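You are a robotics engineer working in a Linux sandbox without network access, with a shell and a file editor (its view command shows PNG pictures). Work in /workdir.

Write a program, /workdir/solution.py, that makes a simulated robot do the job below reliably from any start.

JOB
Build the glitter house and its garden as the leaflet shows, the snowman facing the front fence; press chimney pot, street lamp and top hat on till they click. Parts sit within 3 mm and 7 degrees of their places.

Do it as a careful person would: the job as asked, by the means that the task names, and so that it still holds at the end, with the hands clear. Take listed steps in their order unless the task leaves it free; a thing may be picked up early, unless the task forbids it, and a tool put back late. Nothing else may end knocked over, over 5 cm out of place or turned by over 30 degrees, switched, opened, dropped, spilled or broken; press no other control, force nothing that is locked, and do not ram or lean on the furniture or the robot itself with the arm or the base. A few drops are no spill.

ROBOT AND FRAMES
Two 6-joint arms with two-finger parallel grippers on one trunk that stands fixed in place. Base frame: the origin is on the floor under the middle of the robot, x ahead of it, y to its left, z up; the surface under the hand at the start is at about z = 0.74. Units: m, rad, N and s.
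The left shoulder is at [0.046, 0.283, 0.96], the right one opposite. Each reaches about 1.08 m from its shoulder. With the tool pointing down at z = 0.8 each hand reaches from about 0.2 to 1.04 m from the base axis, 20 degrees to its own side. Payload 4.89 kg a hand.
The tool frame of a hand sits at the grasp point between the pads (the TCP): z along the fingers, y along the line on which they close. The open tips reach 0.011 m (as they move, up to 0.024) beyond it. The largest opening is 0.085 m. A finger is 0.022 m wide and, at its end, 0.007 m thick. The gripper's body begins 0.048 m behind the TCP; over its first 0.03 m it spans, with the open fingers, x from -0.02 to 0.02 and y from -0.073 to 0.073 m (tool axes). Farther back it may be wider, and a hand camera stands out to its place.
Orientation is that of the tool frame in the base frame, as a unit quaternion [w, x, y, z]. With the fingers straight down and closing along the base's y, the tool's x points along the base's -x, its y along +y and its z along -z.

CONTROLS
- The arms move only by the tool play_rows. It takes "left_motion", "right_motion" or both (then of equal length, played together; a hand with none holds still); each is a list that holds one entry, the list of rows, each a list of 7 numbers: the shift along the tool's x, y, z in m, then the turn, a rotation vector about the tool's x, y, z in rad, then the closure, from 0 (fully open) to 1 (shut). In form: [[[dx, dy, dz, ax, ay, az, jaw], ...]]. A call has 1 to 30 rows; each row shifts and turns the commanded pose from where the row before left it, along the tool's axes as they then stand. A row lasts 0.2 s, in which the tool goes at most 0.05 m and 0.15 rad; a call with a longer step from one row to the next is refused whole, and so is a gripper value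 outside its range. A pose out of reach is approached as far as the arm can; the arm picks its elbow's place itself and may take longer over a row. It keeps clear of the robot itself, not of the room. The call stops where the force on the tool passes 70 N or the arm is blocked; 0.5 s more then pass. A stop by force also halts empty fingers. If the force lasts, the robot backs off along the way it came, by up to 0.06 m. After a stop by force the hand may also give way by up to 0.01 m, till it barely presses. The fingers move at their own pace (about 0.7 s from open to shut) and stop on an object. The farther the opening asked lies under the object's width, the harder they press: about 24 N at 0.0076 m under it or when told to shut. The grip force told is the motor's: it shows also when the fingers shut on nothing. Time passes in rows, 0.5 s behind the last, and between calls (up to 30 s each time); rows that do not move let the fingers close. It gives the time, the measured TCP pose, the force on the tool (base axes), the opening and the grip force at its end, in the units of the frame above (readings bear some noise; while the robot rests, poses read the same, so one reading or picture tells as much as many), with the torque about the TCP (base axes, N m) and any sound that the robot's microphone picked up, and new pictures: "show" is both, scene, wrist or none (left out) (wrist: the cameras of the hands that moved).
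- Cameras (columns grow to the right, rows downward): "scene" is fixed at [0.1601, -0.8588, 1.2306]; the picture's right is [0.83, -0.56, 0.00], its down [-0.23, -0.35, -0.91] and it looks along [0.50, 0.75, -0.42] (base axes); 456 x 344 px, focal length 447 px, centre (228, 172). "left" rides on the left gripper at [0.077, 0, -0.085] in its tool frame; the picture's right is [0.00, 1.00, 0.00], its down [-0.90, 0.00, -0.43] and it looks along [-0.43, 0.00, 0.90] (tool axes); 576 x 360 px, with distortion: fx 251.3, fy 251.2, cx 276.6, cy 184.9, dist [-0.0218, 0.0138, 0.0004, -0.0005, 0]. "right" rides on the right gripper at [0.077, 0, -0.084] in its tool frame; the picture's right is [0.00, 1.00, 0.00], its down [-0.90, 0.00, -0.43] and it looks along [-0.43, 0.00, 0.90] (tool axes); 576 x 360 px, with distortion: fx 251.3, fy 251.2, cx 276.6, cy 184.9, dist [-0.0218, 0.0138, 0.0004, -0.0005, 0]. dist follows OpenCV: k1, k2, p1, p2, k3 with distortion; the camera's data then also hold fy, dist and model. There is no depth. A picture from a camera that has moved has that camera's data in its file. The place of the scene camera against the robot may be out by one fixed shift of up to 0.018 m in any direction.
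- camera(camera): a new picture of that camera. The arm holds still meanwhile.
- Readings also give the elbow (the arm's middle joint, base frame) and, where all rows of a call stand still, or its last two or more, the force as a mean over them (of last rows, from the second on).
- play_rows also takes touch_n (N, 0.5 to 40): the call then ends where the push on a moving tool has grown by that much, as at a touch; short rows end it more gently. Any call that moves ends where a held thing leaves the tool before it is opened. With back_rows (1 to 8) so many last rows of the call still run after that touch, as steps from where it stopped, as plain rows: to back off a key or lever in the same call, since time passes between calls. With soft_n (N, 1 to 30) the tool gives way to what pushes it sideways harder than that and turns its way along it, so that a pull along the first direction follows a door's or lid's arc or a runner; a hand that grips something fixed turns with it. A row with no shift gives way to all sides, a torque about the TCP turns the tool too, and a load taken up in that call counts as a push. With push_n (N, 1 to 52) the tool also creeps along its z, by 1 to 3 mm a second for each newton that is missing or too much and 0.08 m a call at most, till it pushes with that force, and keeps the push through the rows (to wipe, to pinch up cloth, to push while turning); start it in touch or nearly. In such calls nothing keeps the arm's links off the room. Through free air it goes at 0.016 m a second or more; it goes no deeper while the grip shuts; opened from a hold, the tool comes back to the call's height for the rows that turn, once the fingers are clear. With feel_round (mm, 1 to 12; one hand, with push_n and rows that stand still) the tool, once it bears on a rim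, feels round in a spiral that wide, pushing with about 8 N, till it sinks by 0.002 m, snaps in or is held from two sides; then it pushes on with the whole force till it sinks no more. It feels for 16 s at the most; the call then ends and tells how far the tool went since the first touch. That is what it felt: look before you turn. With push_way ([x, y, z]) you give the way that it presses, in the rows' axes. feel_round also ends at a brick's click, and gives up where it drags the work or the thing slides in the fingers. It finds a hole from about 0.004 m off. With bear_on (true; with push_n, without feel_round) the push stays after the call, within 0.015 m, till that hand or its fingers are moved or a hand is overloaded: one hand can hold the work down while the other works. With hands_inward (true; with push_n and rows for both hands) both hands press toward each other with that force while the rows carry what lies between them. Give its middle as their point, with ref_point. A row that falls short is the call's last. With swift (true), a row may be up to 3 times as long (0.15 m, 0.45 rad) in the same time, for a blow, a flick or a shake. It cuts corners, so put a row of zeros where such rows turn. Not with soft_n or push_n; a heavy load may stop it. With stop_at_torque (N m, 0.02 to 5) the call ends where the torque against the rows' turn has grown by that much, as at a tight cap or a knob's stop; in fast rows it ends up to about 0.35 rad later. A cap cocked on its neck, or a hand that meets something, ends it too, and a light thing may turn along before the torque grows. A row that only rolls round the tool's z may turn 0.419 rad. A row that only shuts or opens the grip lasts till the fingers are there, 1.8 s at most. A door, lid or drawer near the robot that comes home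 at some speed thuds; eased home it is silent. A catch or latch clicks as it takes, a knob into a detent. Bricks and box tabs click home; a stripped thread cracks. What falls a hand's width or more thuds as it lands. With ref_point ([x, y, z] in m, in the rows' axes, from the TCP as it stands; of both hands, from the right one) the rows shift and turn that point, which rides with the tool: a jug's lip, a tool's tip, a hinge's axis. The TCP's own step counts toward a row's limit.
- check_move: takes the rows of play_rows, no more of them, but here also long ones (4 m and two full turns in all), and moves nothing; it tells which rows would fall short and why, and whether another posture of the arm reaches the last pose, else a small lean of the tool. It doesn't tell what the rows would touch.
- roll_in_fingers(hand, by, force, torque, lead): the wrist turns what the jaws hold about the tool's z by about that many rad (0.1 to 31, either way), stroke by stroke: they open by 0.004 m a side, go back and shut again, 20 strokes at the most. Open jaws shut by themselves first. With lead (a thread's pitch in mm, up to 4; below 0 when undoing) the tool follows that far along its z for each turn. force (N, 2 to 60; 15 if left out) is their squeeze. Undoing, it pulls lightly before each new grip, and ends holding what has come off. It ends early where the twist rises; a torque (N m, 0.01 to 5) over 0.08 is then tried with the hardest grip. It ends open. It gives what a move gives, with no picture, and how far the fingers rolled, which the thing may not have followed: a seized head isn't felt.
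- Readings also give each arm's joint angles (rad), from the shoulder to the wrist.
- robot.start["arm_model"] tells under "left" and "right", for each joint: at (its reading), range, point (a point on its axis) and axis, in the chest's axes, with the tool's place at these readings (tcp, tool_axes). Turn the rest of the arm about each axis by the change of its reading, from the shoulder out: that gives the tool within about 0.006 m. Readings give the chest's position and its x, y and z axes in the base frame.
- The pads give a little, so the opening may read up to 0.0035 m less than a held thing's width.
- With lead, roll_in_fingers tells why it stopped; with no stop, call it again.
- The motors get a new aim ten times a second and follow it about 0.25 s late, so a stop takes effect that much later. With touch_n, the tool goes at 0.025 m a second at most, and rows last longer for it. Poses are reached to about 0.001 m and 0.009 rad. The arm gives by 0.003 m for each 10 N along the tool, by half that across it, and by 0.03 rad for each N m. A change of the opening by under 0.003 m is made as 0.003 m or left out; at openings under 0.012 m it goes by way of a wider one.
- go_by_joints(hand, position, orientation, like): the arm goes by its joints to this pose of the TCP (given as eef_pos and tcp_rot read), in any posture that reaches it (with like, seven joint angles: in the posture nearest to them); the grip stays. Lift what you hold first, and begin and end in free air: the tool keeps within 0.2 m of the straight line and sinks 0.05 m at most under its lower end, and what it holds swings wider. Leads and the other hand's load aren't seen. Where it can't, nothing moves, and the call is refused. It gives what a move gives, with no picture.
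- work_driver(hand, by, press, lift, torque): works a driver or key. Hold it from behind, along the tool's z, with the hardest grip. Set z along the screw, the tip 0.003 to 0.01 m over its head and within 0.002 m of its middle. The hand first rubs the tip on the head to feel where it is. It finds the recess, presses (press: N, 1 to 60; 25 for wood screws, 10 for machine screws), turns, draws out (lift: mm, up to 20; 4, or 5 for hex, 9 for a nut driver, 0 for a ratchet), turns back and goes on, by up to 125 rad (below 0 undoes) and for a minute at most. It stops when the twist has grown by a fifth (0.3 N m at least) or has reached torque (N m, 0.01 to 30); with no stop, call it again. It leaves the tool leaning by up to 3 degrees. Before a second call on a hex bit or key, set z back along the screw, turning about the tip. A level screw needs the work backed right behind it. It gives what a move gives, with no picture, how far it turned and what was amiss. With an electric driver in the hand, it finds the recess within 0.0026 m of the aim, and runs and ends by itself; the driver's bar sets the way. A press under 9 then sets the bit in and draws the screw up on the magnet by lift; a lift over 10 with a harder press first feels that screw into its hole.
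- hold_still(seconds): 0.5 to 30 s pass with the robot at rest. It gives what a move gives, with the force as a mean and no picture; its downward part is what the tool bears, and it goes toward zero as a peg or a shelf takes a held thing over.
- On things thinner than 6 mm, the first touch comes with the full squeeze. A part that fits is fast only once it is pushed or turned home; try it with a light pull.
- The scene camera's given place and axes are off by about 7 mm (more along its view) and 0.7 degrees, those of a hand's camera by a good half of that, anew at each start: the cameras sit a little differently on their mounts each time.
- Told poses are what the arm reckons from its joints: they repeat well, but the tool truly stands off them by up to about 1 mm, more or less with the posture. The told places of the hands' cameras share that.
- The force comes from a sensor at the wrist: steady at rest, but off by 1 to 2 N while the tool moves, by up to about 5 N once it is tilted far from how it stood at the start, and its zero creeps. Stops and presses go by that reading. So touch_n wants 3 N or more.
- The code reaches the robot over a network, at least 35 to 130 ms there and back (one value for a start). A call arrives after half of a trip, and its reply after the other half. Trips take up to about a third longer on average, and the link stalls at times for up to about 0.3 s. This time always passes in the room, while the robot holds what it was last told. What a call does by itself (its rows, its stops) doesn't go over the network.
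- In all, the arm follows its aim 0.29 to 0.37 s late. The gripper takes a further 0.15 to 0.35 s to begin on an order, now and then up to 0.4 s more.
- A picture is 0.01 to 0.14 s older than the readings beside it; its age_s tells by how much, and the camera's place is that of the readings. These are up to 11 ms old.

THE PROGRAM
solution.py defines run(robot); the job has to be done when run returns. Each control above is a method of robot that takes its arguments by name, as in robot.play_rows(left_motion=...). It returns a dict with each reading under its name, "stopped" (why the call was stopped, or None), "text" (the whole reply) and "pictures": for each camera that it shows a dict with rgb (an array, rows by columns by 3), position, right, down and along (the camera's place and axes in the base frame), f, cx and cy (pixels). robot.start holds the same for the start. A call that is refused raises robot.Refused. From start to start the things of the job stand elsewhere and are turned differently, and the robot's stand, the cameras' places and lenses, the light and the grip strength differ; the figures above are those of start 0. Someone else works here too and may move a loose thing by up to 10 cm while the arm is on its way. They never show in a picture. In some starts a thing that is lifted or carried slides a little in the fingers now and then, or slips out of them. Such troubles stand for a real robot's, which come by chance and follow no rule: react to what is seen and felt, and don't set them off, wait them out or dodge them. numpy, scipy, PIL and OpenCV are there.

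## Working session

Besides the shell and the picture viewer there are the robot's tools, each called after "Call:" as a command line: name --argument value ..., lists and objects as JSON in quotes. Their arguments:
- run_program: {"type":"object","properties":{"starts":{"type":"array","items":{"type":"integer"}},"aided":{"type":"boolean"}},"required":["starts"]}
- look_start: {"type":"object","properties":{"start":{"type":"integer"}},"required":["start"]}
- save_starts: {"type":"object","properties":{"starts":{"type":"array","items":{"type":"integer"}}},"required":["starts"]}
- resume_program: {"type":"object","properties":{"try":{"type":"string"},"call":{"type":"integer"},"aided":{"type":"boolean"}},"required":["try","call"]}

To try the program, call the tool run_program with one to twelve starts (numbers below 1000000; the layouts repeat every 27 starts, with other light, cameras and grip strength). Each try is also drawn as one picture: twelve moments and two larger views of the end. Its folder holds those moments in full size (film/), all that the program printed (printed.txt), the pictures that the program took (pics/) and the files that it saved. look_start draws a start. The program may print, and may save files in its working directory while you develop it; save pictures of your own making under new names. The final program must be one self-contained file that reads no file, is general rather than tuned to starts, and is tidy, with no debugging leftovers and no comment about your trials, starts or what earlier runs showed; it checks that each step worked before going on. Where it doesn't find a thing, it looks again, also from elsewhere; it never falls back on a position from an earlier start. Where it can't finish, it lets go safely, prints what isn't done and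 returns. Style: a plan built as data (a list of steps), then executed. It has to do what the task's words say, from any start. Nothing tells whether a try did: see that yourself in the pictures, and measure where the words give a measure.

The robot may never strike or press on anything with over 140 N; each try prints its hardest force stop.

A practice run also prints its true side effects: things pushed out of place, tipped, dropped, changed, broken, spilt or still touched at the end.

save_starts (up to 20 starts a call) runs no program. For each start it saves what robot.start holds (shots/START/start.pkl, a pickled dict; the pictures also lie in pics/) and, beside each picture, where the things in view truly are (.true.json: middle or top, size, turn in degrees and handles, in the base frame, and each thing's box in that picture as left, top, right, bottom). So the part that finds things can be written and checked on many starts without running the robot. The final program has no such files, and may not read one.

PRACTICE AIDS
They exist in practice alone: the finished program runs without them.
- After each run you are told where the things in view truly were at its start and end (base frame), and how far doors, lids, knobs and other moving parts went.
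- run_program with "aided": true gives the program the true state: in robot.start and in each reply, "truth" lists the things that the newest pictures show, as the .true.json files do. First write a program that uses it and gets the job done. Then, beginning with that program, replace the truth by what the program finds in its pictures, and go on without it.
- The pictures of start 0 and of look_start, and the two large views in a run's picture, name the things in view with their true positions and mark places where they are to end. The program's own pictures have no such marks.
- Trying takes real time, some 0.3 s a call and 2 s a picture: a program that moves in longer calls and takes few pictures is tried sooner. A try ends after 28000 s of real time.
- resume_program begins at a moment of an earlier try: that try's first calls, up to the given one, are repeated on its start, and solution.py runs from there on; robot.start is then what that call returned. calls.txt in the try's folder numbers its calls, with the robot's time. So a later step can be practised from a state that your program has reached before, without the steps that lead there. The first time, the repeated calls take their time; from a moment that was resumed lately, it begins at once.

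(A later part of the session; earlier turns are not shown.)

```bash
cd /workdir; wc -l src/*.py dev/*.py; ls runs
```

```text
    99 src/00_head.py
    86 src/05_solid.py
   171 src/10_kit.py
    48 src/15_gripper.py
    76 src/20_view.py
   129 src/30_plate.py
   214 src/35_parts.py
   124 src/38_find.py
    71 src/40_relief.py
   215 src/50_hand.py
   118 src/60_plan.py
    38 src/65_steps.py
   342 src/70_build.py
    67 dev/base.py
    31 dev/c1.py
     6 dev/ed.py
    62 dev/lib.py
    13 dev/logtail.py
    13 dev/m1.py
    12 dev/m2.py
    17 dev/m3.py
    18 dev/m4.py
    10 dev/m5.py
     4 dev/m6.py
    10 dev/m7.py
    19 dev/m8.py
    12 dev/mont.py
    45 dev/p1.py
     8 dev/p2.py
    20 dev/plate0.py
    48 dev/plate1.py
    24 dev/s1.py
    20 dev/s2.py
     9 dev/t2.py
     6 dev/t3.py
    16 dev/t_plate.py
    58 dev/trace.py
    40 dev/vis.py
    27 dev/x1.py
    49 dev/x2.py
    17 dev/x3.py
    13 dev/x4.py
    42 dev/x5.py
    16 dev/x6.py
  2483 total
002_start1
004_start0
005_start0
006_start0
007_start0
008_start10
009_start10
010_start10
011_start10
012_start0
012_start2
013_start1
013_start11
013_start12
013_start16
013_start20
013_start22
013_start3
013_start4
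013_start8
013_start9
014_start1
014_start10
015_start10
016_start0
016_start1
016_start10
016_start3
```

```bash
cd /workdir; cat src/00_head.py src/05_solid.py src/10_kit.py src/15_gripper.py
```

```text
"""Builds the glitter house and its garden, step by step as the leaflet shows.

Lengths are in metres, apart from the tables that describe the kit and the hand, which are in
millimetres. A pose is a 4 x 4 matrix. The kit frame lies in the middle of the base plate's top,
with x toward the back of the garden and z up. Once a hand has seen the plate, it works in that frame.
"""
import functools
import itertools
import math
from collections import namedtuple

import cv2
import numpy as np
from scipy.ndimage import map_coordinates
from scipy.optimize import least_squares
from scipy.spatial import ConvexHull
from scipy.spatial.transform import Rotation

MM = 0.001
DEG = math.pi / 180
UP = np.array([0.0, 0.0, 1.0])
DOWN = np.diag([-1.0, 1.0, -1.0])


class Trouble(Exception):
    """Something did not work as planned; the step may be tried again."""


# ---------------------------------------------------------------------------- geometry

def unit(v):
    v = np.asarray(v, float)
    return v / np.maximum(np.linalg.norm(v, axis=-1, keepdims=True), 1e-12)


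def turn(vector):
    return cv2.Rodrigues(np.asarray(vector, float))[0]


def turn_vector(matrix):
    return Rotation.from_matrix(matrix).as_rotvec()


def yawed(angle):
    return turn([0, 0, angle])


def pitched(angle):
    return turn([0, angle, 0])


def pose(place=(0, 0, 0), axes=np.eye(3)):
    result = np.eye(4)
    result[:3, :3], result[:3, 3] = axes, place
    return result


def inverse(p):
    return pose(-p[:3, :3].T @ p[:3, 3], p[:3, :3].T)


def carry(p, points):
    return np.asarray(points, float) @ p[:3, :3].T + p[:3, 3]


def carry_all(poses, points):
    poses = np.asarray(poses)
    return points @ poses[:, :3, :3].transpose(0, 2, 1) + poses[:, None, :3, 3]


def shifted(p, by):
    return pose(p[:3, 3] + by, p[:3, :3])


def raised(p, by):
    return shifted(p, UP * by)


def nudged(p, change):
    """The pose shifted and turned by six numbers in its own axes."""
    return p @ pose(change[:3], turn(change[3:6]))


def heading(p):
    return math.atan2(p[1, 0], p[0, 0])


def wrapped(angle):
    return (angle + math.pi) % (2 * math.pi) - math.pi


def angle_between(a, b):
    return math.acos(np.clip(unit(a) @ unit(b), -1, 1))


def swing(a, b):
    """The rotation vector of the shortest turn that brings direction a to b."""
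    return unit(np.cross(a, b)) * angle_between(a, b)


# ---------------------------------------------------------------------------- solids

class Piece:
    """A convex solid of one colour, made from corners given in millimetres."""

    def __init__(self, corners, colour=None):
        corners = np.asarray(corners, float) * MM
        hull = ConvexHull(corners)
        self.corners, self.colour = corners[hull.vertices], colour
        self.planes = hull.equations[np.unique(hull.equations.round(6), axis=0, return_index=True)[1]]
        self.faces = corners[hull.simplices]

    def distance(self, points):
        """About how far the points lie outside; negative inside."""
        return (points @ self.planes[:, :3].T + self.planes[:, 3]).max(1)

    def hit(self, origin, rays):
        """How many ray lengths away each ray enters the piece; infinite for a miss."""
        height = self.planes[:, :3] @ origin + self.planes[:, 3]
        slope = rays @ self.planes[:, :3].T
        slope[slope == 0] = 1e-12
        at = -height / slope
        enter = np.where(slope < 0, at, 0).max(1)
        leave = np.where(slope > 0, at, np.inf).min(1)
        return np.where(enter < leave, enter, np.inf)

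    def skin(self, spacing):
        """Points all over the surface."""
        points = [self.corners]
        for a, b, c in self.faces:
            count = math.ceil(2 * max(map(np.linalg.norm, (b - a, c - a, c - b))) / spacing)
            i, j = np.triu_indices(count + 1)
            points.append(a + np.outer(i / count, b - a) + np.outer(1 - j / count, c - a))
        points = np.vstack(points[1:])
        thinned = np.unique(np.round(points / spacing), axis=0, return_index=True)[1]
        return np.vstack([self.corners, points[thinned]])


def box(xs, ys, zs, colour=None):
    return Piece([(x, y, z) for x in xs for y in ys for z in zs], colour)


def slab(xs, outline, colour=None):
    """An outline in y and z, drawn out along x."""
    return Piece([(x, y, z) for x in xs for y, z in outline], colour)


def lathed(colour, *profile, at=(0, 0), sides=20):
    """A round piece from its (radius, height) pairs."""
    angles = np.linspace(0, 2 * math.pi, sides, endpoint=False)
    return Piece([(at[0] + r * math.cos(a), at[1] + r * math.sin(a), z)
                  for r, z in profile for a in angles], colour)


def first_hits(pieces, frame, origin, rays):
    """For each ray the index of the piece that it meets first (or -1), and how far away."""
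    local = inverse(frame)
    origin, rays = carry(local, origin), rays @ local[:3, :3].T
    depths = np.array([piece.hit(origin, rays) for piece in pieces])
    nearest = depths.min(0)
    return np.where(np.isfinite(nearest), depths.argmin(0), -1), nearest


class Body:
    """Pieces at a pose."""

    def __init__(self, pieces, frame):
        self.pieces, self.frame = pieces, frame
        corners = carry(frame, np.vstack([piece.corners for piece in pieces]))
        self.low, self.high = corners.min(0), corners.max(0)


def clearance(points, bodies, limit):
    """The least distance from the points to any of the bodies, up to a limit."""
    least, low, high = limit, points.min(0), points.max(0)
    for body in bodies:
        if np.all(low < body.high + least) and np.all(high > body.low - least):
            near = points[points[:, 2] < body.high[2] + least]
            near = near[np.all((near > body.low - least) & (near < body.high + least), 1)]
            if len(near):
                local = carry(inverse(body.frame), near)
                least = min(least, *(piece.distance(local).min() for piece in body.pieces))
        if least <= 0:
            break
    return least

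# ---------------------------------------------------------------------------- the kit (mm)

TABLE_HEIGHT = 0.74
PLATE_HALF = (85, 130)
TABLE, BOARD, RACK = -22, -13, -4

# The plate's slots (x, y, length along x, length along y) and holes (x, y, diameter).
OPENINGS = (
    (-28, -127, 36.5, 5.5), (-64, -83, 5.5, 36.5), (-64, -24, 5.5, 36.5), (-64, 30, 5.5, 26.5),
    (-64, 84, 5.5, 36.5), (40, -4.5, 30.5, 5.5), (40, 64.5, 30.5, 5.5), (10, 30, 5.5, 44.5),
    (70, 30, 5.5, 44.5), (64, -110, 10.5), (64, -50, 10.5), (-4, 96, 10.5), (-4, -76, 26.9),
    (40, 30, 38.8))
LAMP_PEG = (-28, -14)

# The slots of the rack beside the plate, in which the flat parts come.
RACK_SLOTS = [pose(np.array([x, y, BOARD]) * MM) for y in (202, 295, 380) for x in (-65, 5, 75)]

# What things can rest on.
FLOORS = (
    box((-146, 500), (-1100, 700), (TABLE - 30, TABLE)),
    box((-132, 101), (-438, 428), (TABLE, BOARD)),
    box((-85, 95), (-362, -318), (BOARD, RACK)),
    box((-85, 95), (160, 420), (BOARD, RACK)),
    box((-80, 90), (-140, 130), (BOARD, 0)))

# What stands round the work: pegs, the plate's brackets, leaflet, stamps and paper racks.
FURNITURE = (
    lathed(None, (3, 0), (3, 8), at=LAMP_PEG, sides=8),
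    lathed(None, (3, BOARD), (3, BOARD + 8), at=(75, -405), sides=8),
    *(box(xs, ys, (BOARD, RACK)) for xs in ((-87, -60), (75, 98))
      for ys in ((-148, -120), (105, 133))),
    Piece([(x, y, z) for y in (-162, 380) for x, z in ((110, TABLE), (285, 240), (300, TABLE))]),
    *(piece for y in (-240, -340) for piece in (
        box((138, 180), (y - 33, y + 33), (TABLE, 0)),
        lathed(None, (9, 0), (18, 45), (10, 62), at=(159, y), sides=8))),
    box((118, 250), (-900, -428), (TABLE, 105)))


def tree(colour, radii):
    """Tiers of 12 mm on a trunk, under a tip of snow."""
    tiers = [lathed(colour, (r - 0.4, 10 + 12 * i), (r - 0.4, 19.5 + 12 * i), (upper, 22 + 12 * i))
             for i, (r, upper) in enumerate(zip(radii, radii[1:] + (6.5,)))]
    top = 10 + 12 * len(radii)
    return [lathed("wood", (4, 0), (5, 1), (5, 10)), *tiers,
            lathed("white", (6.5, top), (0.5, top + 10))]


def panel(colour, tab, *outlines):
    """Flat pieces, 5 mm thick, over a tab."""
    tab_outline = [(y * s, z) for s in (-1, 1) for y, z in
                   ((tab / 2 - 1.5, 0), (tab / 2, 1.5), (tab / 2, 9))]
    return [slab((-2.5, 2.5), outline, colour) for outline in (tab_outline, *outlines)]


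def pointed(y, half, bottom, shoulder, top):
    return [(y - half, bottom), (y + half, bottom), (y - half, shoulder), (y + half, shoulder),
            (y, top)]


def rail(half, bottom, top):
    return [(y, z) for y in (-half, half) for z in (bottom, top)]


def roof_side(side):
    return [slab((-43, 43), [(side * y, z) for y, z in outline], colour) for colour, outline in (
        ("red", ((47.5, 0), (50, 2.2), (13.5, 38), (11.3, 35.8))),
        ("white", ((13.5, 38), (11.3, 35.8), (0, 47), (0, 51.3))))]


SHAPES = {
    "tea light": [lathed("cream", (17.5, 0), (19, 1.5), (19, 21.7)),
                  lathed("white", (19, 21.7), (19, 22)),
                  lathed("amber", (2, 22), (3.7, 26.5), (3, 32), (0.4, 39), sides=10)],
    "side wall": panel("mint", 30, rail(27, 9, 58)),
    "door gable": [*panel("pink", 44, pointed(0, 37, 9, 60, 97)),
                   slab((-2.6, 2.6), rail(10, 9, 35) + rail(7.5, 39, 40) + rail(3, 42, 43), "crimson")],
    "back gable": panel("pink", 44, pointed(0, 37, 9, 60, 97)),
    "roof": [*roof_side(-1), *roof_side(1), box((-10, 10), (-10, 10), (42, 70), "white"),
             lathed("wood", (3, 70), (3, 76.5), (1.8, 78), sides=10)],
    "chimney pot": [lathed("clay", (7.5, 0), (7.5, 13.5)), lathed("clay", (8.3, 13.5), (8.3, 16)),
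                    lathed("black", (5.2, 15), (5.2, 16.1)), lathed("umber", (3.6, -0.1), (3.6, 1))],
    "tall tree": tree("purple", (18.5, 15.5, 12, 9)),
    "small tree": tree("green", (16.5, 13, 9)),
    "snowman": [lathed("white", (12, 0), (13, 1), (13, 29), (11, 32)),
                lathed("blue", (11.8, 32), (11.8, 36)),
                lathed("white", (10, 36), (10, 48), (7, 51)),
                lathed("wood", (3, 51), (3, 57.5), (1.8, 59), sides=10),
                Piece([(-19.5, 0, 42), (-9, -2, 42), (-9, 2, 42), (-9, 0, 40), (-9, 0, 44)], "clay")],
    "street lamp": [lathed("black", (8, 0), (8, 12)), lathed("black", (6, 12), (6, 47)),
                    lathed("yellow", (6, 47), (8.5, 50), (8.5, 64)),
                    lathed("black", (9.5, 64), (9.5, 65), (2, 70)),
                    lathed("black", (1.8, 70), (1.8, 74), sides=8)],
    "top hat": [lathed("black", (12, 0), (12, 1.5)), lathed("red", (8.3, 1.5), (8.3, 5.3)),
                lathed("black", (8, 5.3), (8, 16))],
    "gate": panel("red", 26, rail(23, 9, 13), rail(23, 24, 28),
                  *(pointed(y, 4, 9, top - 4, top)
                    for y, top in ((-19, 41), (-6.3, 46), (6.3, 46), (19, 41)))),
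    "fence": panel("white", 36, rail(28, 9, 13), rail(28, 24, 28),
                   *(pointed(y, 4, 9, 35, 39) for y in (-24, -12, 0, 12, 24))),
}


# key: the colour that gives a part away, and that patch's radius; tilts: how the part may rest;
# turns: how many ways round it looks and fits the same (0 for a round part).
Kind = namedtuple("Kind", "key radius tilts turns")
KINDS = {
    "roof": Kind("red", 35, (0,), 2),
    "tall tree": Kind("purple", 16, (0, 60, 106), 0),
    "small tree": Kind("green", 14, (0, 60, 108), 0),
    "snowman": Kind("blue", 10, (0, 90), 1),
    "street lamp": Kind("yellow", 8, (0, 89), 0),
    "tea light": Kind("amber", 4, (0, 90), 0),
    "chimney pot": Kind("clay", 8, (0, 90, 180), 0),
    "top hat": Kind("black", 9, (0, 105, 180), 0),
    "door gable": Kind("pink", 30, (0, 90), 2),
    "back gable": Kind("pink", 30, (0, 90), 2),
    "side wall": Kind("mint", 24, (0, 90), 2),
    "gate": Kind("red", 18, (0, 90), 2),
    "fence": Kind("white", 18, (0, 90), 2),
}

# Where the pads may grip: the width there, the ways (degrees) in which the jaws may stand, and
# the half breadth, bottom and top of the patch that they touch.
FACES, EDGES = (90, 270), (0, 180)
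HOLDS = {
    "roof": [(20, (0, 90), 9, 53, 70)],
    "tall tree": [(37, (0,), 0, 10, 20)],
    "small tree": [(33, (0,), 0, 10, 20)],
    "snowman": [(26, range(0, 360, 20), 0, 2, 29)],
    "street lamp": [(12, (0,), 0, 13, 46)],
    "tea light": [(38, (0,), 0, 2, 21)],
    "chimney pot": [(16, (0,), 0, 0, 16)],
    "top hat": [(16, (0,), 0, 2, 16)],
    "door gable": [(5, FACES, 18, 40, 78), (74, EDGES, 2, 12, 58)],
    "back gable": [(5, FACES, 18, 40, 78), (74, EDGES, 2, 12, 58)],
    "side wall": [(5, FACES, 26, 25, 58), (54, EDGES, 2, 12, 58)],
    "gate": [(5, FACES, 22, 12, 38), (46, EDGES, 2, 10, 36)],
    "fence": [(5, FACES, 27, 12, 35), (56, EDGES, 2, 10, 35)],
}

PANELS = [kind for kind, holds in HOLDS.items() if holds[0][1] is FACES]
FIXTURES = [Body([piece], pose()) for piece in FLOORS + FURNITURE]
CORNERS = {kind: np.vstack([piece.corners for piece in pieces]) for kind, pieces in SHAPES.items()}
MIDDLES = {kind: UP * corners[:, 2].max() / 2 for kind, corners in CORNERS.items()}


@functools.lru_cache(None)
def part_skin(kind):
    return np.vstack([piece.skin(5 * MM) for piece in SHAPES[kind]])


def middle_of(kind, frame):
    return carry(frame, MIDDLES[kind])


def tilt_of(frame):
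    return angle_between(frame[:3, 2], UP)


def lowest(kind, frame):
    return carry(frame, CORNERS[kind])[:, 2].min()


def equivalents(kind, frame):
    """The poses in which the part looks and fits the same as in this one."""
    count = 1 if kind == "door gable" else KINDS[kind].turns or 24
    if not KINDS[kind].turns and 20 * DEG < tilt_of(frame) < 160 * DEG:
        frame = frame @ pose(axes=yawed(math.atan2(frame[2, 1], frame[2, 0])))
    return np.array([frame @ pose(axes=yawed(2 * math.pi * i / count)) for i in range(count)])



# ---------------------------------------------------------------------------- the gripper (mm)

FULL_GAP = 85.3 * MM
PAD_HALF, PAD_LENGTH = 11 * MM, 37.5 * MM

# Palm, camera, the box opposite it, body and wrist, each with the spacing of its test points.
HOUSING = (
    (box((-20, 20), (-30, 30), (-96, -48)), 8),
    (Piece([(x, y, z) for y in (-17, 17)
            for x, z in ((91, -79), (102, -100), (75, -114), (36, -128), (36, -114), (64, -91))]), 6),
    (box((-57, -30), (-20, 20), (-122, -79)), 6),
    (lathed(None, (34, -88), (43, -98), (43, -160), sides=12), 10),
    (lathed(None, (55, -160), (65, -300), sides=10), 18))


def tip_reach(gap):
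    """How far the fingertips stand beyond the tool's origin at this opening."""
    lean = math.asin(gap / MM / 114.3 - 0.103)
    return (57.15 * math.cos(lean) - 32.8) * MM


@functools.lru_cache(None)
def fingers(opening):
    """Pads, their backs and the links in the tool frame, for an opening in whole millimetres."""
    half, tip = opening / 2, tip_reach(opening * MM) / MM
    pad, elbow = (half, half + 7), (10, 64 + 0.17 * opening)
    layers = (
        ((9, pad, tip), (11, pad, tip - 2), (11, pad, tip - 38)),
        ((8, (half + 7, half + 11), tip - 6), (8, (half + 7, half + 14), tip - 12),
         (8, (half + 7, half + 16), tip - 38)),
        ((14, (half + 2, half + 16), tip - 37), (20, (half + 2, half + 27), tip - 45),
         (20, elbow, -66), (20, elbow, -100)))
    return [Piece([(s * x, side * y, z) for x, ys, z in part for y in ys for s in (-1, 1)])
            for part in layers for side in (-1, 1)]


@functools.lru_cache(None)
def hand_skin(opening):
    """Test points all over the hand and wrist, in the tool frame."""
    spaced = [*zip(fingers(opening), (4, 4, 4, 4, 7, 7)), *HOUSING]
    points = np.vstack([piece.skin(spacing * MM) for piece, spacing in spaced])
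    return points[np.all([piece.distance(points) > -MM for piece, _ in spaced], 0)]


def whole_mm(length):
    return round(length / MM)
```

```bash
cd /workdir; cat src/20_view.py src/30_plate.py src/35_parts.py
```

```text
# ---------------------------------------------------------------------------- pictures

class Camera:
    """What has been learnt about one camera: its mounting error and its colour cast."""

    def __init__(self):
        self.error = np.zeros(6)
        self.white = None


class View:
    """One picture with its geometry, and the pose and opening of the hand that took it."""

    def __init__(self, picture, camera, base, tool, gap):
        self.camera, self.tool, self.gap = camera, tool, gap
        self.rgb = np.asarray(picture["rgb"], np.float32) / 255
        u, _, vt = np.linalg.svd(np.array([picture[k] for k in ("right", "down", "along")]).T)
        self.told = base @ pose(picture["position"], u @ vt)
        self.focal = np.array([picture["f"], picture.get("fy", picture["f"])])
        self.centre = np.array([picture["cx"], picture["cy"]])
        self.dist = np.array(picture.get("dist", [0] * 5), float)
        self.size = np.array(self.rgb.shape[1::-1])
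        self.cache = {}

    @property
    def eye(self):
        return nudged(self.told, self.camera.error)

    def project(self, points, eye=None):
        local = carry(inverse(self.eye if eye is None else eye), points)
        depth = np.maximum(local[..., 2], 1e-3)
        x, y = np.clip(local[..., 0] / depth, -3, 3), np.clip(local[..., 1] / depth, -3, 3)
        k1, k2, p1, p2, k3 = self.dist
        r = x * x + y * y
        gain = 1 + r * (k1 + r * (k2 + r * k3))
        bent = np.stack([x * gain + 2 * p1 * x * y + p2 * (r + 2 * x * x),
                         y * gain + 2 * p2 * x * y + p1 * (r + 2 * y * y)], -1)
        return bent * self.focal + self.centre

    def rays(self, pixels):
        flat = ((np.asarray(pixels, float) - self.centre) / self.focal).reshape(-1, 1, 2)
        flat = cv2.undistortPoints(flat, np.eye(3), self.dist).reshape(-1, 2)
        return np.c_[flat, np.ones(len(flat))] @ self.eye[:3, :3].T

    def shows(self, pixels, margin=2):
        return np.all((pixels > margin) & (pixels < self.size - 1 - margin), -1)

    def sample(self, image, pixels, smooth=False):
        """The image's values at an array of pixels, given as rows by columns by 2."""
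        return cv2.remap(image, np.asarray(pixels, np.float32), None,
                         cv2.INTER_CUBIC if smooth else cv2.INTER_LINEAR,
                         borderMode=cv2.BORDER_REPLICATE)


def flat_grid(frame, xs, ys, z=0.0):
    x, y = np.meshgrid(xs, ys, indexing="ij")
    return carry(frame, np.stack([x, y, np.full_like(x, z)], -1))


def peak_offsets(response, steps, best):
    """Where along the steps each row's best peak lies, how high it is, and whether it is inside."""
    inner = np.clip(best, 1, len(steps) - 2)
    a, b, c = (response[np.arange(len(best)), inner + k] for k in (-1, 0, 1))
    fine = np.clip(0.5 * (a - c) / np.minimum(a - 2 * b + c, -1e-9), -1, 1)
    return steps[inner] + fine * (steps[1] - steps[0]), b, best == inner


def image_normals(view, points, tangents, outward):
    """Pixels of points on an outline, and the outline's outward normals in the picture."""
    pixels = view.project(points)
    along = unit(view.project(points + tangents * 1e-4) - pixels)
    normals = np.c_[along[:, 1], -along[:, 0]]
    side = np.sum((view.project(points + outward * 1e-4) - pixels) * normals, 1)
    return pixels, normals * np.sign(side)[:, None]


# ---------------------------------------------------------------------------- the base plate

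def opening_outlines():
    """Points along the rims of the plate's slots and holes, with their outward normals."""
    points, normals = [], []
    for x, y, *size in OPENINGS:
        if len(size) == 1:
            angles = np.linspace(0, 2 * math.pi, 12 + int(size[0] / 2), endpoint=False)
            ways = np.c_[np.cos(angles), np.sin(angles)]
            points += list([x, y] + ways * size[0] / 2)
            normals += list(ways)
            continue
        for axis in (0, 1):
            way, across = np.eye(2)[axis], np.eye(2)[1 - axis]
            spots = np.linspace(-0.42, 0.42, 8) if size[1 - axis] > 10 else (-0.1, 0.1)
            for sign in (-1, 1):
                points += [[x, y] + way * sign * size[axis] / 2 + across * t * size[1 - axis]
                           for t in spots]
                normals += [way * sign] * len(spots)
    pad = np.zeros((len(points), 1))
    return np.hstack([points, pad]) * MM, np.hstack([normals, pad])


RIM_POINTS, RIM_NORMALS = opening_outlines()


def plate_pattern(cell):
    """The plate as seen from above: 1 for its top, 0 for its openings."""
    x, y = np.meshgrid(*(np.arange(-half + 6, half - 5, cell / MM) for half in PLATE_HALF),
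                       indexing="ij")
    pattern = np.ones(x.shape, np.float32)
    for cx, cy, *size in OPENINGS:
        if len(size) == 1:
            pattern[np.hypot(x - cx, y - cy) < size[0] / 2] = 0
        else:
            pattern[(abs(x - cx) < size[0] / 2) & (abs(y - cy) < size[1] / 2)] = 0
    return cv2.GaussianBlur(pattern, (0, 0), 3 * MM / cell)


def match_plate(view, around, reach, yaws):
    """The best match of the plate's pattern near a pose: its score and the kit frame."""
    cell = 2 * MM
    pattern = plate_pattern(cell)
    steps = np.arange(-reach, reach, cell)
    best = (-1.0, around)
    for yaw in yaws:
        frame = around @ pose(axes=yawed(yaw))
        pixels = view.project(flat_grid(frame, steps, steps))
        flat = view.sample(view.rgb.min(2), pixels) * view.shows(pixels)
        flat = cv2.GaussianBlur(flat, (0, 0), 2.5 * MM / cell)
        flat[::2, ::2] += 0.03  # keeps blank areas from matching
        score = cv2.matchTemplate(flat, pattern, cv2.TM_CCOEFF_NORMED)
        spot = np.unravel_index(score.argmax(), score.shape)
        middle = steps[0] + (np.array(spot) + (np.array(pattern.shape) - 1) / 2) * cell
        if score[spot] > best[0]:
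            best = (float(score[spot]), frame @ pose([*middle, 0]))
    return best


def rim_edges(view, kit, reach, hidden=None):
    """Finds the rims in a picture: their kit points, their pixels and the normals there."""
    axes = kit[:3, :3].T
    points = carry(kit, RIM_POINTS)
    pixels, normals = image_normals(view, points, np.cross(UP, RIM_NORMALS) @ axes,
                                    RIM_NORMALS @ axes)
    steps = np.arange(-reach, reach + 0.01, 0.25)
    light = cv2.GaussianBlur(view.rgb.min(2) ** 2.2, (0, 0), 0.6)
    lines = pixels[:, None] + normals[:, None] * steps[:, None]
    values = map_coordinates(light, [lines[..., 1], lines[..., 0]], order=3, mode="nearest")
    slope = np.gradient(values, axis=1)
    offset, strength, inner = peak_offsets(slope, steps, slope.argmax(1))
    good = inner & (strength > 0.03 * values.max(1)) & (strength > 0.004) & view.shows(pixels, 6)
    if hidden is not None:
        good &= ~hidden(points)
    return RIM_POINTS[good], (pixels + normals * offset[:, None])[good], normals[good]


def rim_misses(view, kit, edges, eye):
    points, pixels, normals = edges
    return np.sum((view.project(carry(kit, points), eye) - pixels) * normals, 1)


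def level_nudged(kit, change):
    return nudged(kit, [change[0], change[1], change[2], 0, 0, change[3]])


def calibrate(views, kit):
    """Solves for the kit frame and the mounting error of the camera that took the views.

    Returns the kit frame and the share of the rims that the solution explains.
    """
    camera = views[0].camera
    spread = np.r_[np.array([4, 4, 12]) * MM, np.full(3, 0.8 * DEG), np.full(3, 50 * MM), 0.3,
                   np.full(3 * len(views), 0.3 * MM)]
    state = np.r_[camera.error, np.zeros(len(spread) - 6)] / spread

    def misses(scaled, edges):
        x = scaled * spread
        found = [rim_misses(view, level_nudged(kit, x[6:10]), seen,
                            shifted(nudged(view.told, x[:6]), slack))
                 for view, seen, slack in zip(views, edges, x[10:].reshape(-1, 3))]
        return np.concatenate(found)

    for reach in (14, 12, 9, 6, 4, 2.5, 2):
        edges = [rim_edges(view, level_nudged(kit, (state * spread)[6:10]), reach)
                 for view in views]
        loose = np.r_[np.ones(10), np.full(len(state) - 10, 1 if reach < 5 else 5)]
        state = least_squares(
            lambda s: np.r_[softened(misses(s, edges), reach / 6), s * loose * reach / 6],
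            state, max_nfev=12).x
        camera.error = (state * spread)[:6]
    solved = level_nudged(kit, (state * spread)[6:10])
    seen = sum(view.shows(view.project(carry(solved, RIM_POINTS)), 6).sum() for view in views)
    return solved, np.sum(abs(misses(state, edges)) < 0.6) / max(seen, 1)


def softened(misses, scale):
    """Residuals whose squares grow only slowly beyond the scale."""
    return np.sign(misses) * scale * np.sqrt(np.log1p((misses / scale) ** 2))



def plate_white(views, kit):
    """The colour in which the camera shows the white plate."""
    spots = flat_grid(kit, np.linspace(-0.07, 0.07, 20), np.linspace(-0.11, 0.11, 30))
    seen = [view.sample(view.rgb, pixels)[view.shows(pixels) & (pixels[..., 1] < view.centre[1])]
            for view in views for pixels in [view.project(spots)]]
    return np.median(np.vstack(seen), 0)


# ---------------------------------------------------------------------------- seeing the parts

# Ranges of hue (degrees), saturation and brightness (1 is the plate's), and how telling each is.
COLOURS = {
    "green": ((70, 140), (0.3, 1), (0.08, 0.7), 1),
    "purple": ((250, 335), (0.22, 1), (0.08, 0.7), 1),
    "red": ((-14, 9), (0.33, 1), (0.2, 2), 1),
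    "crimson": ((-14, 10), (0.72, 1), (0.15, 0.8), 1),
    "clay": ((12, 24), (0.6, 1), (0.22, 2), 1),
    "umber": ((-10, 30), (0.55, 1), (0, 0.4), 0.7),
    "blue": ((200, 265), (0.2, 1), (0.12, 0.8), 1.5),
    "yellow": ((43, 62), (0.62, 1), (0.45, 2), 1.5),
    "amber": ((34, 46), (0.64, 1), (0.5, 2), 2),
    "pink": ((-28, 4), (0.17, 0.58), (0.45, 2), 1),
    "mint": ((95, 175), (0.15, 0.6), (0.35, 2), 1),
    "black": ((0, 360), (0, 0.42), (0, 0.33), 1),
    "white": ((0, 360), (0, 0.2), (0.6, 2), 0.5),
    "cream": ((0, 360), (0, 0.33), (0.45, 2), 0.15),
    "wood": ((26, 35), (0.42, 0.72), (0.35, 2), 0.2),
}


def ramp(value, low, high, soft):
    return np.clip(1 + np.minimum(value - low, high - value) / soft, 0, 1)


def coloured(view, colour):
    """How much each pixel looks like the colour, from 0 to 1."""
    if "hsv" not in view.cache:
        balanced = cv2.GaussianBlur(view.rgb, (0, 0), 0.6) / view.camera.white.astype(np.float32)
        hue, saturation, value = cv2.split(cv2.cvtColor(balanced, cv2.COLOR_RGB2HSV))
        view.cache["hsv"] = hue, saturation * value / np.maximum(value, 0.18), value
    if colour not in view.cache:
        hue, saturation, value = view.cache["hsv"]
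        (first, last), saturations, values, _ = COLOURS[colour]
        off = abs((hue - (first + last) / 2 + 180) % 360 - 180)
        view.cache[colour] = (ramp(off, -1e3, (last - first) / 2, 3 + (last - first) / 10)
                              * ramp(saturation, *saturations, 0.1) * ramp(value, *values, 0.1))
    return view.cache[colour]


def lattice(low, high, step):
    xs, ys = (np.arange(a, b + step, step) for a, b in zip(low, high))
    return np.stack(np.meshgrid(xs, ys), -1)


class Sight:
    """A view together with how far one can see in it before a known body is in the way."""

    def __init__(self, view, bodies):
        self.view, self.eye = view, view.eye
        pixels = lattice((0, 0), view.size - 2, 2)
        if "rays" not in view.cache:
            view.cache["rays"] = view.rays(pixels.reshape(-1, 2)).reshape(*pixels.shape[:2], 3)
        self.rays = view.cache["rays"]
        hand = Body([*fingers(whole_mm(view.gap)), HOUSING[0][0]], view.tool)
        depth = np.where(np.isfinite(self.depths([hand])), 0, np.minimum(self.depths(bodies), 9))
        self.depth = cv2.erode(depth.astype(np.float32), np.ones((3, 3), np.uint8))
        parts = [body for body in bodies if body.pieces[0].colour]
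        self.unclaimed = cv2.resize(np.isinf(self.depths(parts)).astype(np.float32), tuple(view.size))

    def depths(self, bodies):
        nearest = np.full(self.rays.shape[:2], np.inf)
        for body in bodies:
            for piece in body.pieces:
                corners = carry(body.frame, piece.corners)
                ahead = (corners - self.eye[:3, 3]) @ self.eye[:3, 2] > 0.01
                window = np.s_[:, :]
                if ahead.all():
                    pixels = self.view.project(corners) / 2
                    low, high = (np.maximum(edge, 0).astype(int)
                                 for edge in (pixels.min(0) - 3, pixels.max(0) + 4))
                    window = np.s_[low[1]:high[1], low[0]:high[0]]
                rays = self.rays[window]
                if ahead.any() and rays.size:
                    found = first_hits([piece], body.frame, self.eye[:3, 3], rays.reshape(-1, 3))[1]
                    nearest[window] = np.minimum(nearest[window], found.reshape(rays.shape[:2]))
        return nearest

    def distance(self, points):
        return (points - self.eye[:3, 3]) @ self.eye[:3, 2]

    def free(self, pixels, distance):
        """Whether something at this distance would show at these pixels."""
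        column, row = np.moveaxis(np.clip(np.round(pixels / 2), 0, np.array(self.depth.shape[::-1]) - 1), -1, 0)
        return self.view.shows(pixels) & (self.depth[row.astype(int), column.astype(int)] > distance - 4 * MM)

    def colours(self, kind, frame, pixels):
        """The part's colour at each pixel, or an empty string, and the part's distance there."""
        index, depth = first_hits(SHAPES[kind], frame, self.eye[:3, 3], self.view.rays(pixels.reshape(-1, 2)))
        names = np.array([piece.colour for piece in SHAPES[kind]] + [""])
        return names[index].reshape(pixels.shape[:-1]), depth.reshape(pixels.shape[:-1])


def likeness(sights, kind, frame, shifts=np.zeros((1, 3)), only=None):
    """How well the pictures' colours match the part, and what share of it shows, for each shift."""
    score, weight, shown = *np.zeros((2, len(shifts))), []
    middle = carry(frame, MIDDLES[kind])
    for sight in sights:
        view, distance = sight.view, sight.distance(middle)
        if distance < 0.06 or not view.shows(view.project(middle), -20):
            continue
        corners = view.project(carry(frame, CORNERS[kind]))
        low, high = corners.min(0), corners.max(0)
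        step = max(1.0, math.sqrt(np.prod(high - low)) / (24 if len(shifts) > 1 else 48))
        moves = (view.project(middle + shifts) - view.project(middle)) / step
        reach = math.ceil(abs(moves).max()) + 1
        pixels = lattice(low - (reach + 3) * step, high + (reach + 3) * step, step)
        inner = pixels[reach:-reach, reach:-reach]
        names, depth = sight.colours(kind, frame, inner)
        if len(shifts) == 1:
            distance = np.pad(np.where(names == "", distance - 20 * MM, depth), reach, "edge")
        else:
            distance -= 20 * MM
        free = sight.free(pixels, distance).astype(np.float32)

        def summed(image, mask):
            return view.sample(cv2.matchTemplate(image, mask, cv2.TM_CCORR), moves[None] + reach)[0]

        body = (names != "").astype(np.float32)
        share = summed(free, body) / (body.sum() + 1e-6)
        shown.append(share)
        for colour in [only] if only else {piece.colour for piece in SHAPES[kind]}:
            own = (names == colour).astype(np.float32)
            around = np.maximum(cv2.dilate(own, np.ones((5, 5), np.uint8)), body) - own
            seen = view.sample(coloured(view, colour), pixels) * free
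            union = np.maximum(summed(free, own) + summed(seen, around), 0) + 0.01
            trust = COLOURS[colour][3] * np.sqrt(union) * step * sight.distance(middle)
            score += trust * summed(seen, own) / union
            weight += trust
    return score / (weight + 1e-9), np.mean(shown or [0 * score], 0)


def outline(sight, kind, frame):
    """Visible points where the part's colours end: in its own frame, with normals and colours."""
    view, found = sight.view, []
    for piece in SHAPES[kind]:
        corners = view.project(carry(frame, piece.corners))
        ring = cv2.convexHull(corners.astype(np.float32), returnPoints=False)[:, 0]
        ring = np.r_[ring, ring[0]]
        sides = np.diff(corners[ring], axis=0)
        ends = np.r_[0, np.cumsum(np.linalg.norm(sides, axis=1))]
        at = np.linspace(0, ends[-1], int(np.clip(ends[-1] / 2.5, 8, 120)), endpoint=False) + 0.01
        points = np.stack([np.interp(at, ends, values) for values in piece.corners[ring].T], 1)
        along = unit(sides[np.minimum(np.searchsorted(ends, at), len(sides)) - 1])
        found.append((points, np.c_[along[:, 1], -along[:, 0]], np.full(len(at), piece.colour)))
    points, normals, names = map(np.concatenate, zip(*found))
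    places = carry(frame, points)
    pixels = view.project(places)
    (inside, outside), (depth, _) = sight.colours(kind, frame, np.stack([pixels - 0.3 * normals, pixels + 1.2 * normals]))
    good = ((inside == names) & (outside != names) & sight.free(pixels, sight.distance(places))
            & (depth > sight.distance(places) - 8 * MM) & view.shows(pixels, 4))
    return points[good], normals[good], names[good]


def edges(sight, kind, frame, reach):
    """Looks for the part's outline: its points, their pixels, normals and weights."""
    view = sight.view
    points, normals, names = outline(sight, kind, frame)
    pixels = view.project(carry(frame, points))
    if not len(points):
        return points, pixels, normals, np.zeros(0)
    steps = np.arange(-reach - 2, reach + 2.01, 0.5)
    lines = pixels[:, None] + normals[:, None] * steps[:, None]
    if "soft" not in view.cache:
        view.cache["soft"] = cv2.GaussianBlur(view.rgb, (0, 0), 0.7)
    values = view.sample(view.cache["soft"], lines, smooth=True)
    slope = np.linalg.norm(values[:, 5:-3] - values[:, 3:-5], axis=2)
    own = np.zeros(lines.shape[:2])
    for colour in np.unique(names):
        own[names == colour] = view.sample(coloured(view, colour), lines[names == colour])
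    drop = (own[:, :-8] + own[:, 2:-6] - own[:, 6:-2] - own[:, 8:]) / 2
    peaks = slope >= cv2.dilate(slope, np.ones((1, 3), np.uint8))
    merit = peaks * np.minimum(slope, 0.15) * (0.2 + np.maximum(drop, -0.2)) / (1 + (steps[4:-4] / reach) ** 2)
    best = merit.argmax(1)
    offset, _, inner = peak_offsets(slope, steps[4:-4], best)
    weights = np.clip(merit[np.arange(len(best)), best] / 0.05 - 0.05, 0, 1) * inner
    return points, pixels + normals * offset[:, None], normals, weights


def refine(sights, kind, frame, spread, axes=np.eye(3), reaches=(6, 4, 3, 2, 2)):
    """Fits the part's outline to the pictures, starting from a pose that is trusted as far as
    the spread says (three shifts and three turns, in the given axes).

    Returns the pose and the share of the outline that was found.
    """
    middle = carry(frame, MIDDLES[kind])

    def moved(state):
        change = state * spread
        spin = turn(axes @ change[3:])
        return pose(middle + axes @ change[:3] - spin @ middle, spin) @ frame

    def misses(state):
        at = moved(state)
        return np.concatenate([np.sum((sight.view.project(carry(at, points), sight.eye) - pixels) * normals, 1)
                               for sight, (points, pixels, normals, _) in zip(sights, found)])

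    state = np.zeros(6)
    for reach in reaches:
        found = [edges(sight, kind, moved(state), reach) for sight in sights]
        weights = np.concatenate([seen[3] for seen in found])
        if len(weights) < 8:
            return frame, 0.0
        miss = misses(state)
        rates = np.stack([misses(state + 0.01 * way) - miss for way in np.eye(6)], 1) / 0.01
        change = np.zeros(6)
        for scale in np.linspace(reach / 2, max(reach / 5, 0.5), 6):
            trust = weights / (1 + ((miss + rates @ change) / scale) ** 2) / (2 + scale) ** 2
            change = -np.linalg.solve(rates.T * trust @ rates + np.eye(6), rates.T * trust @ miss + state)
        state += change
    return moved(state), float(np.mean((abs(misses(state)) < 1) * np.minimum(weights * 3, 1)))
```

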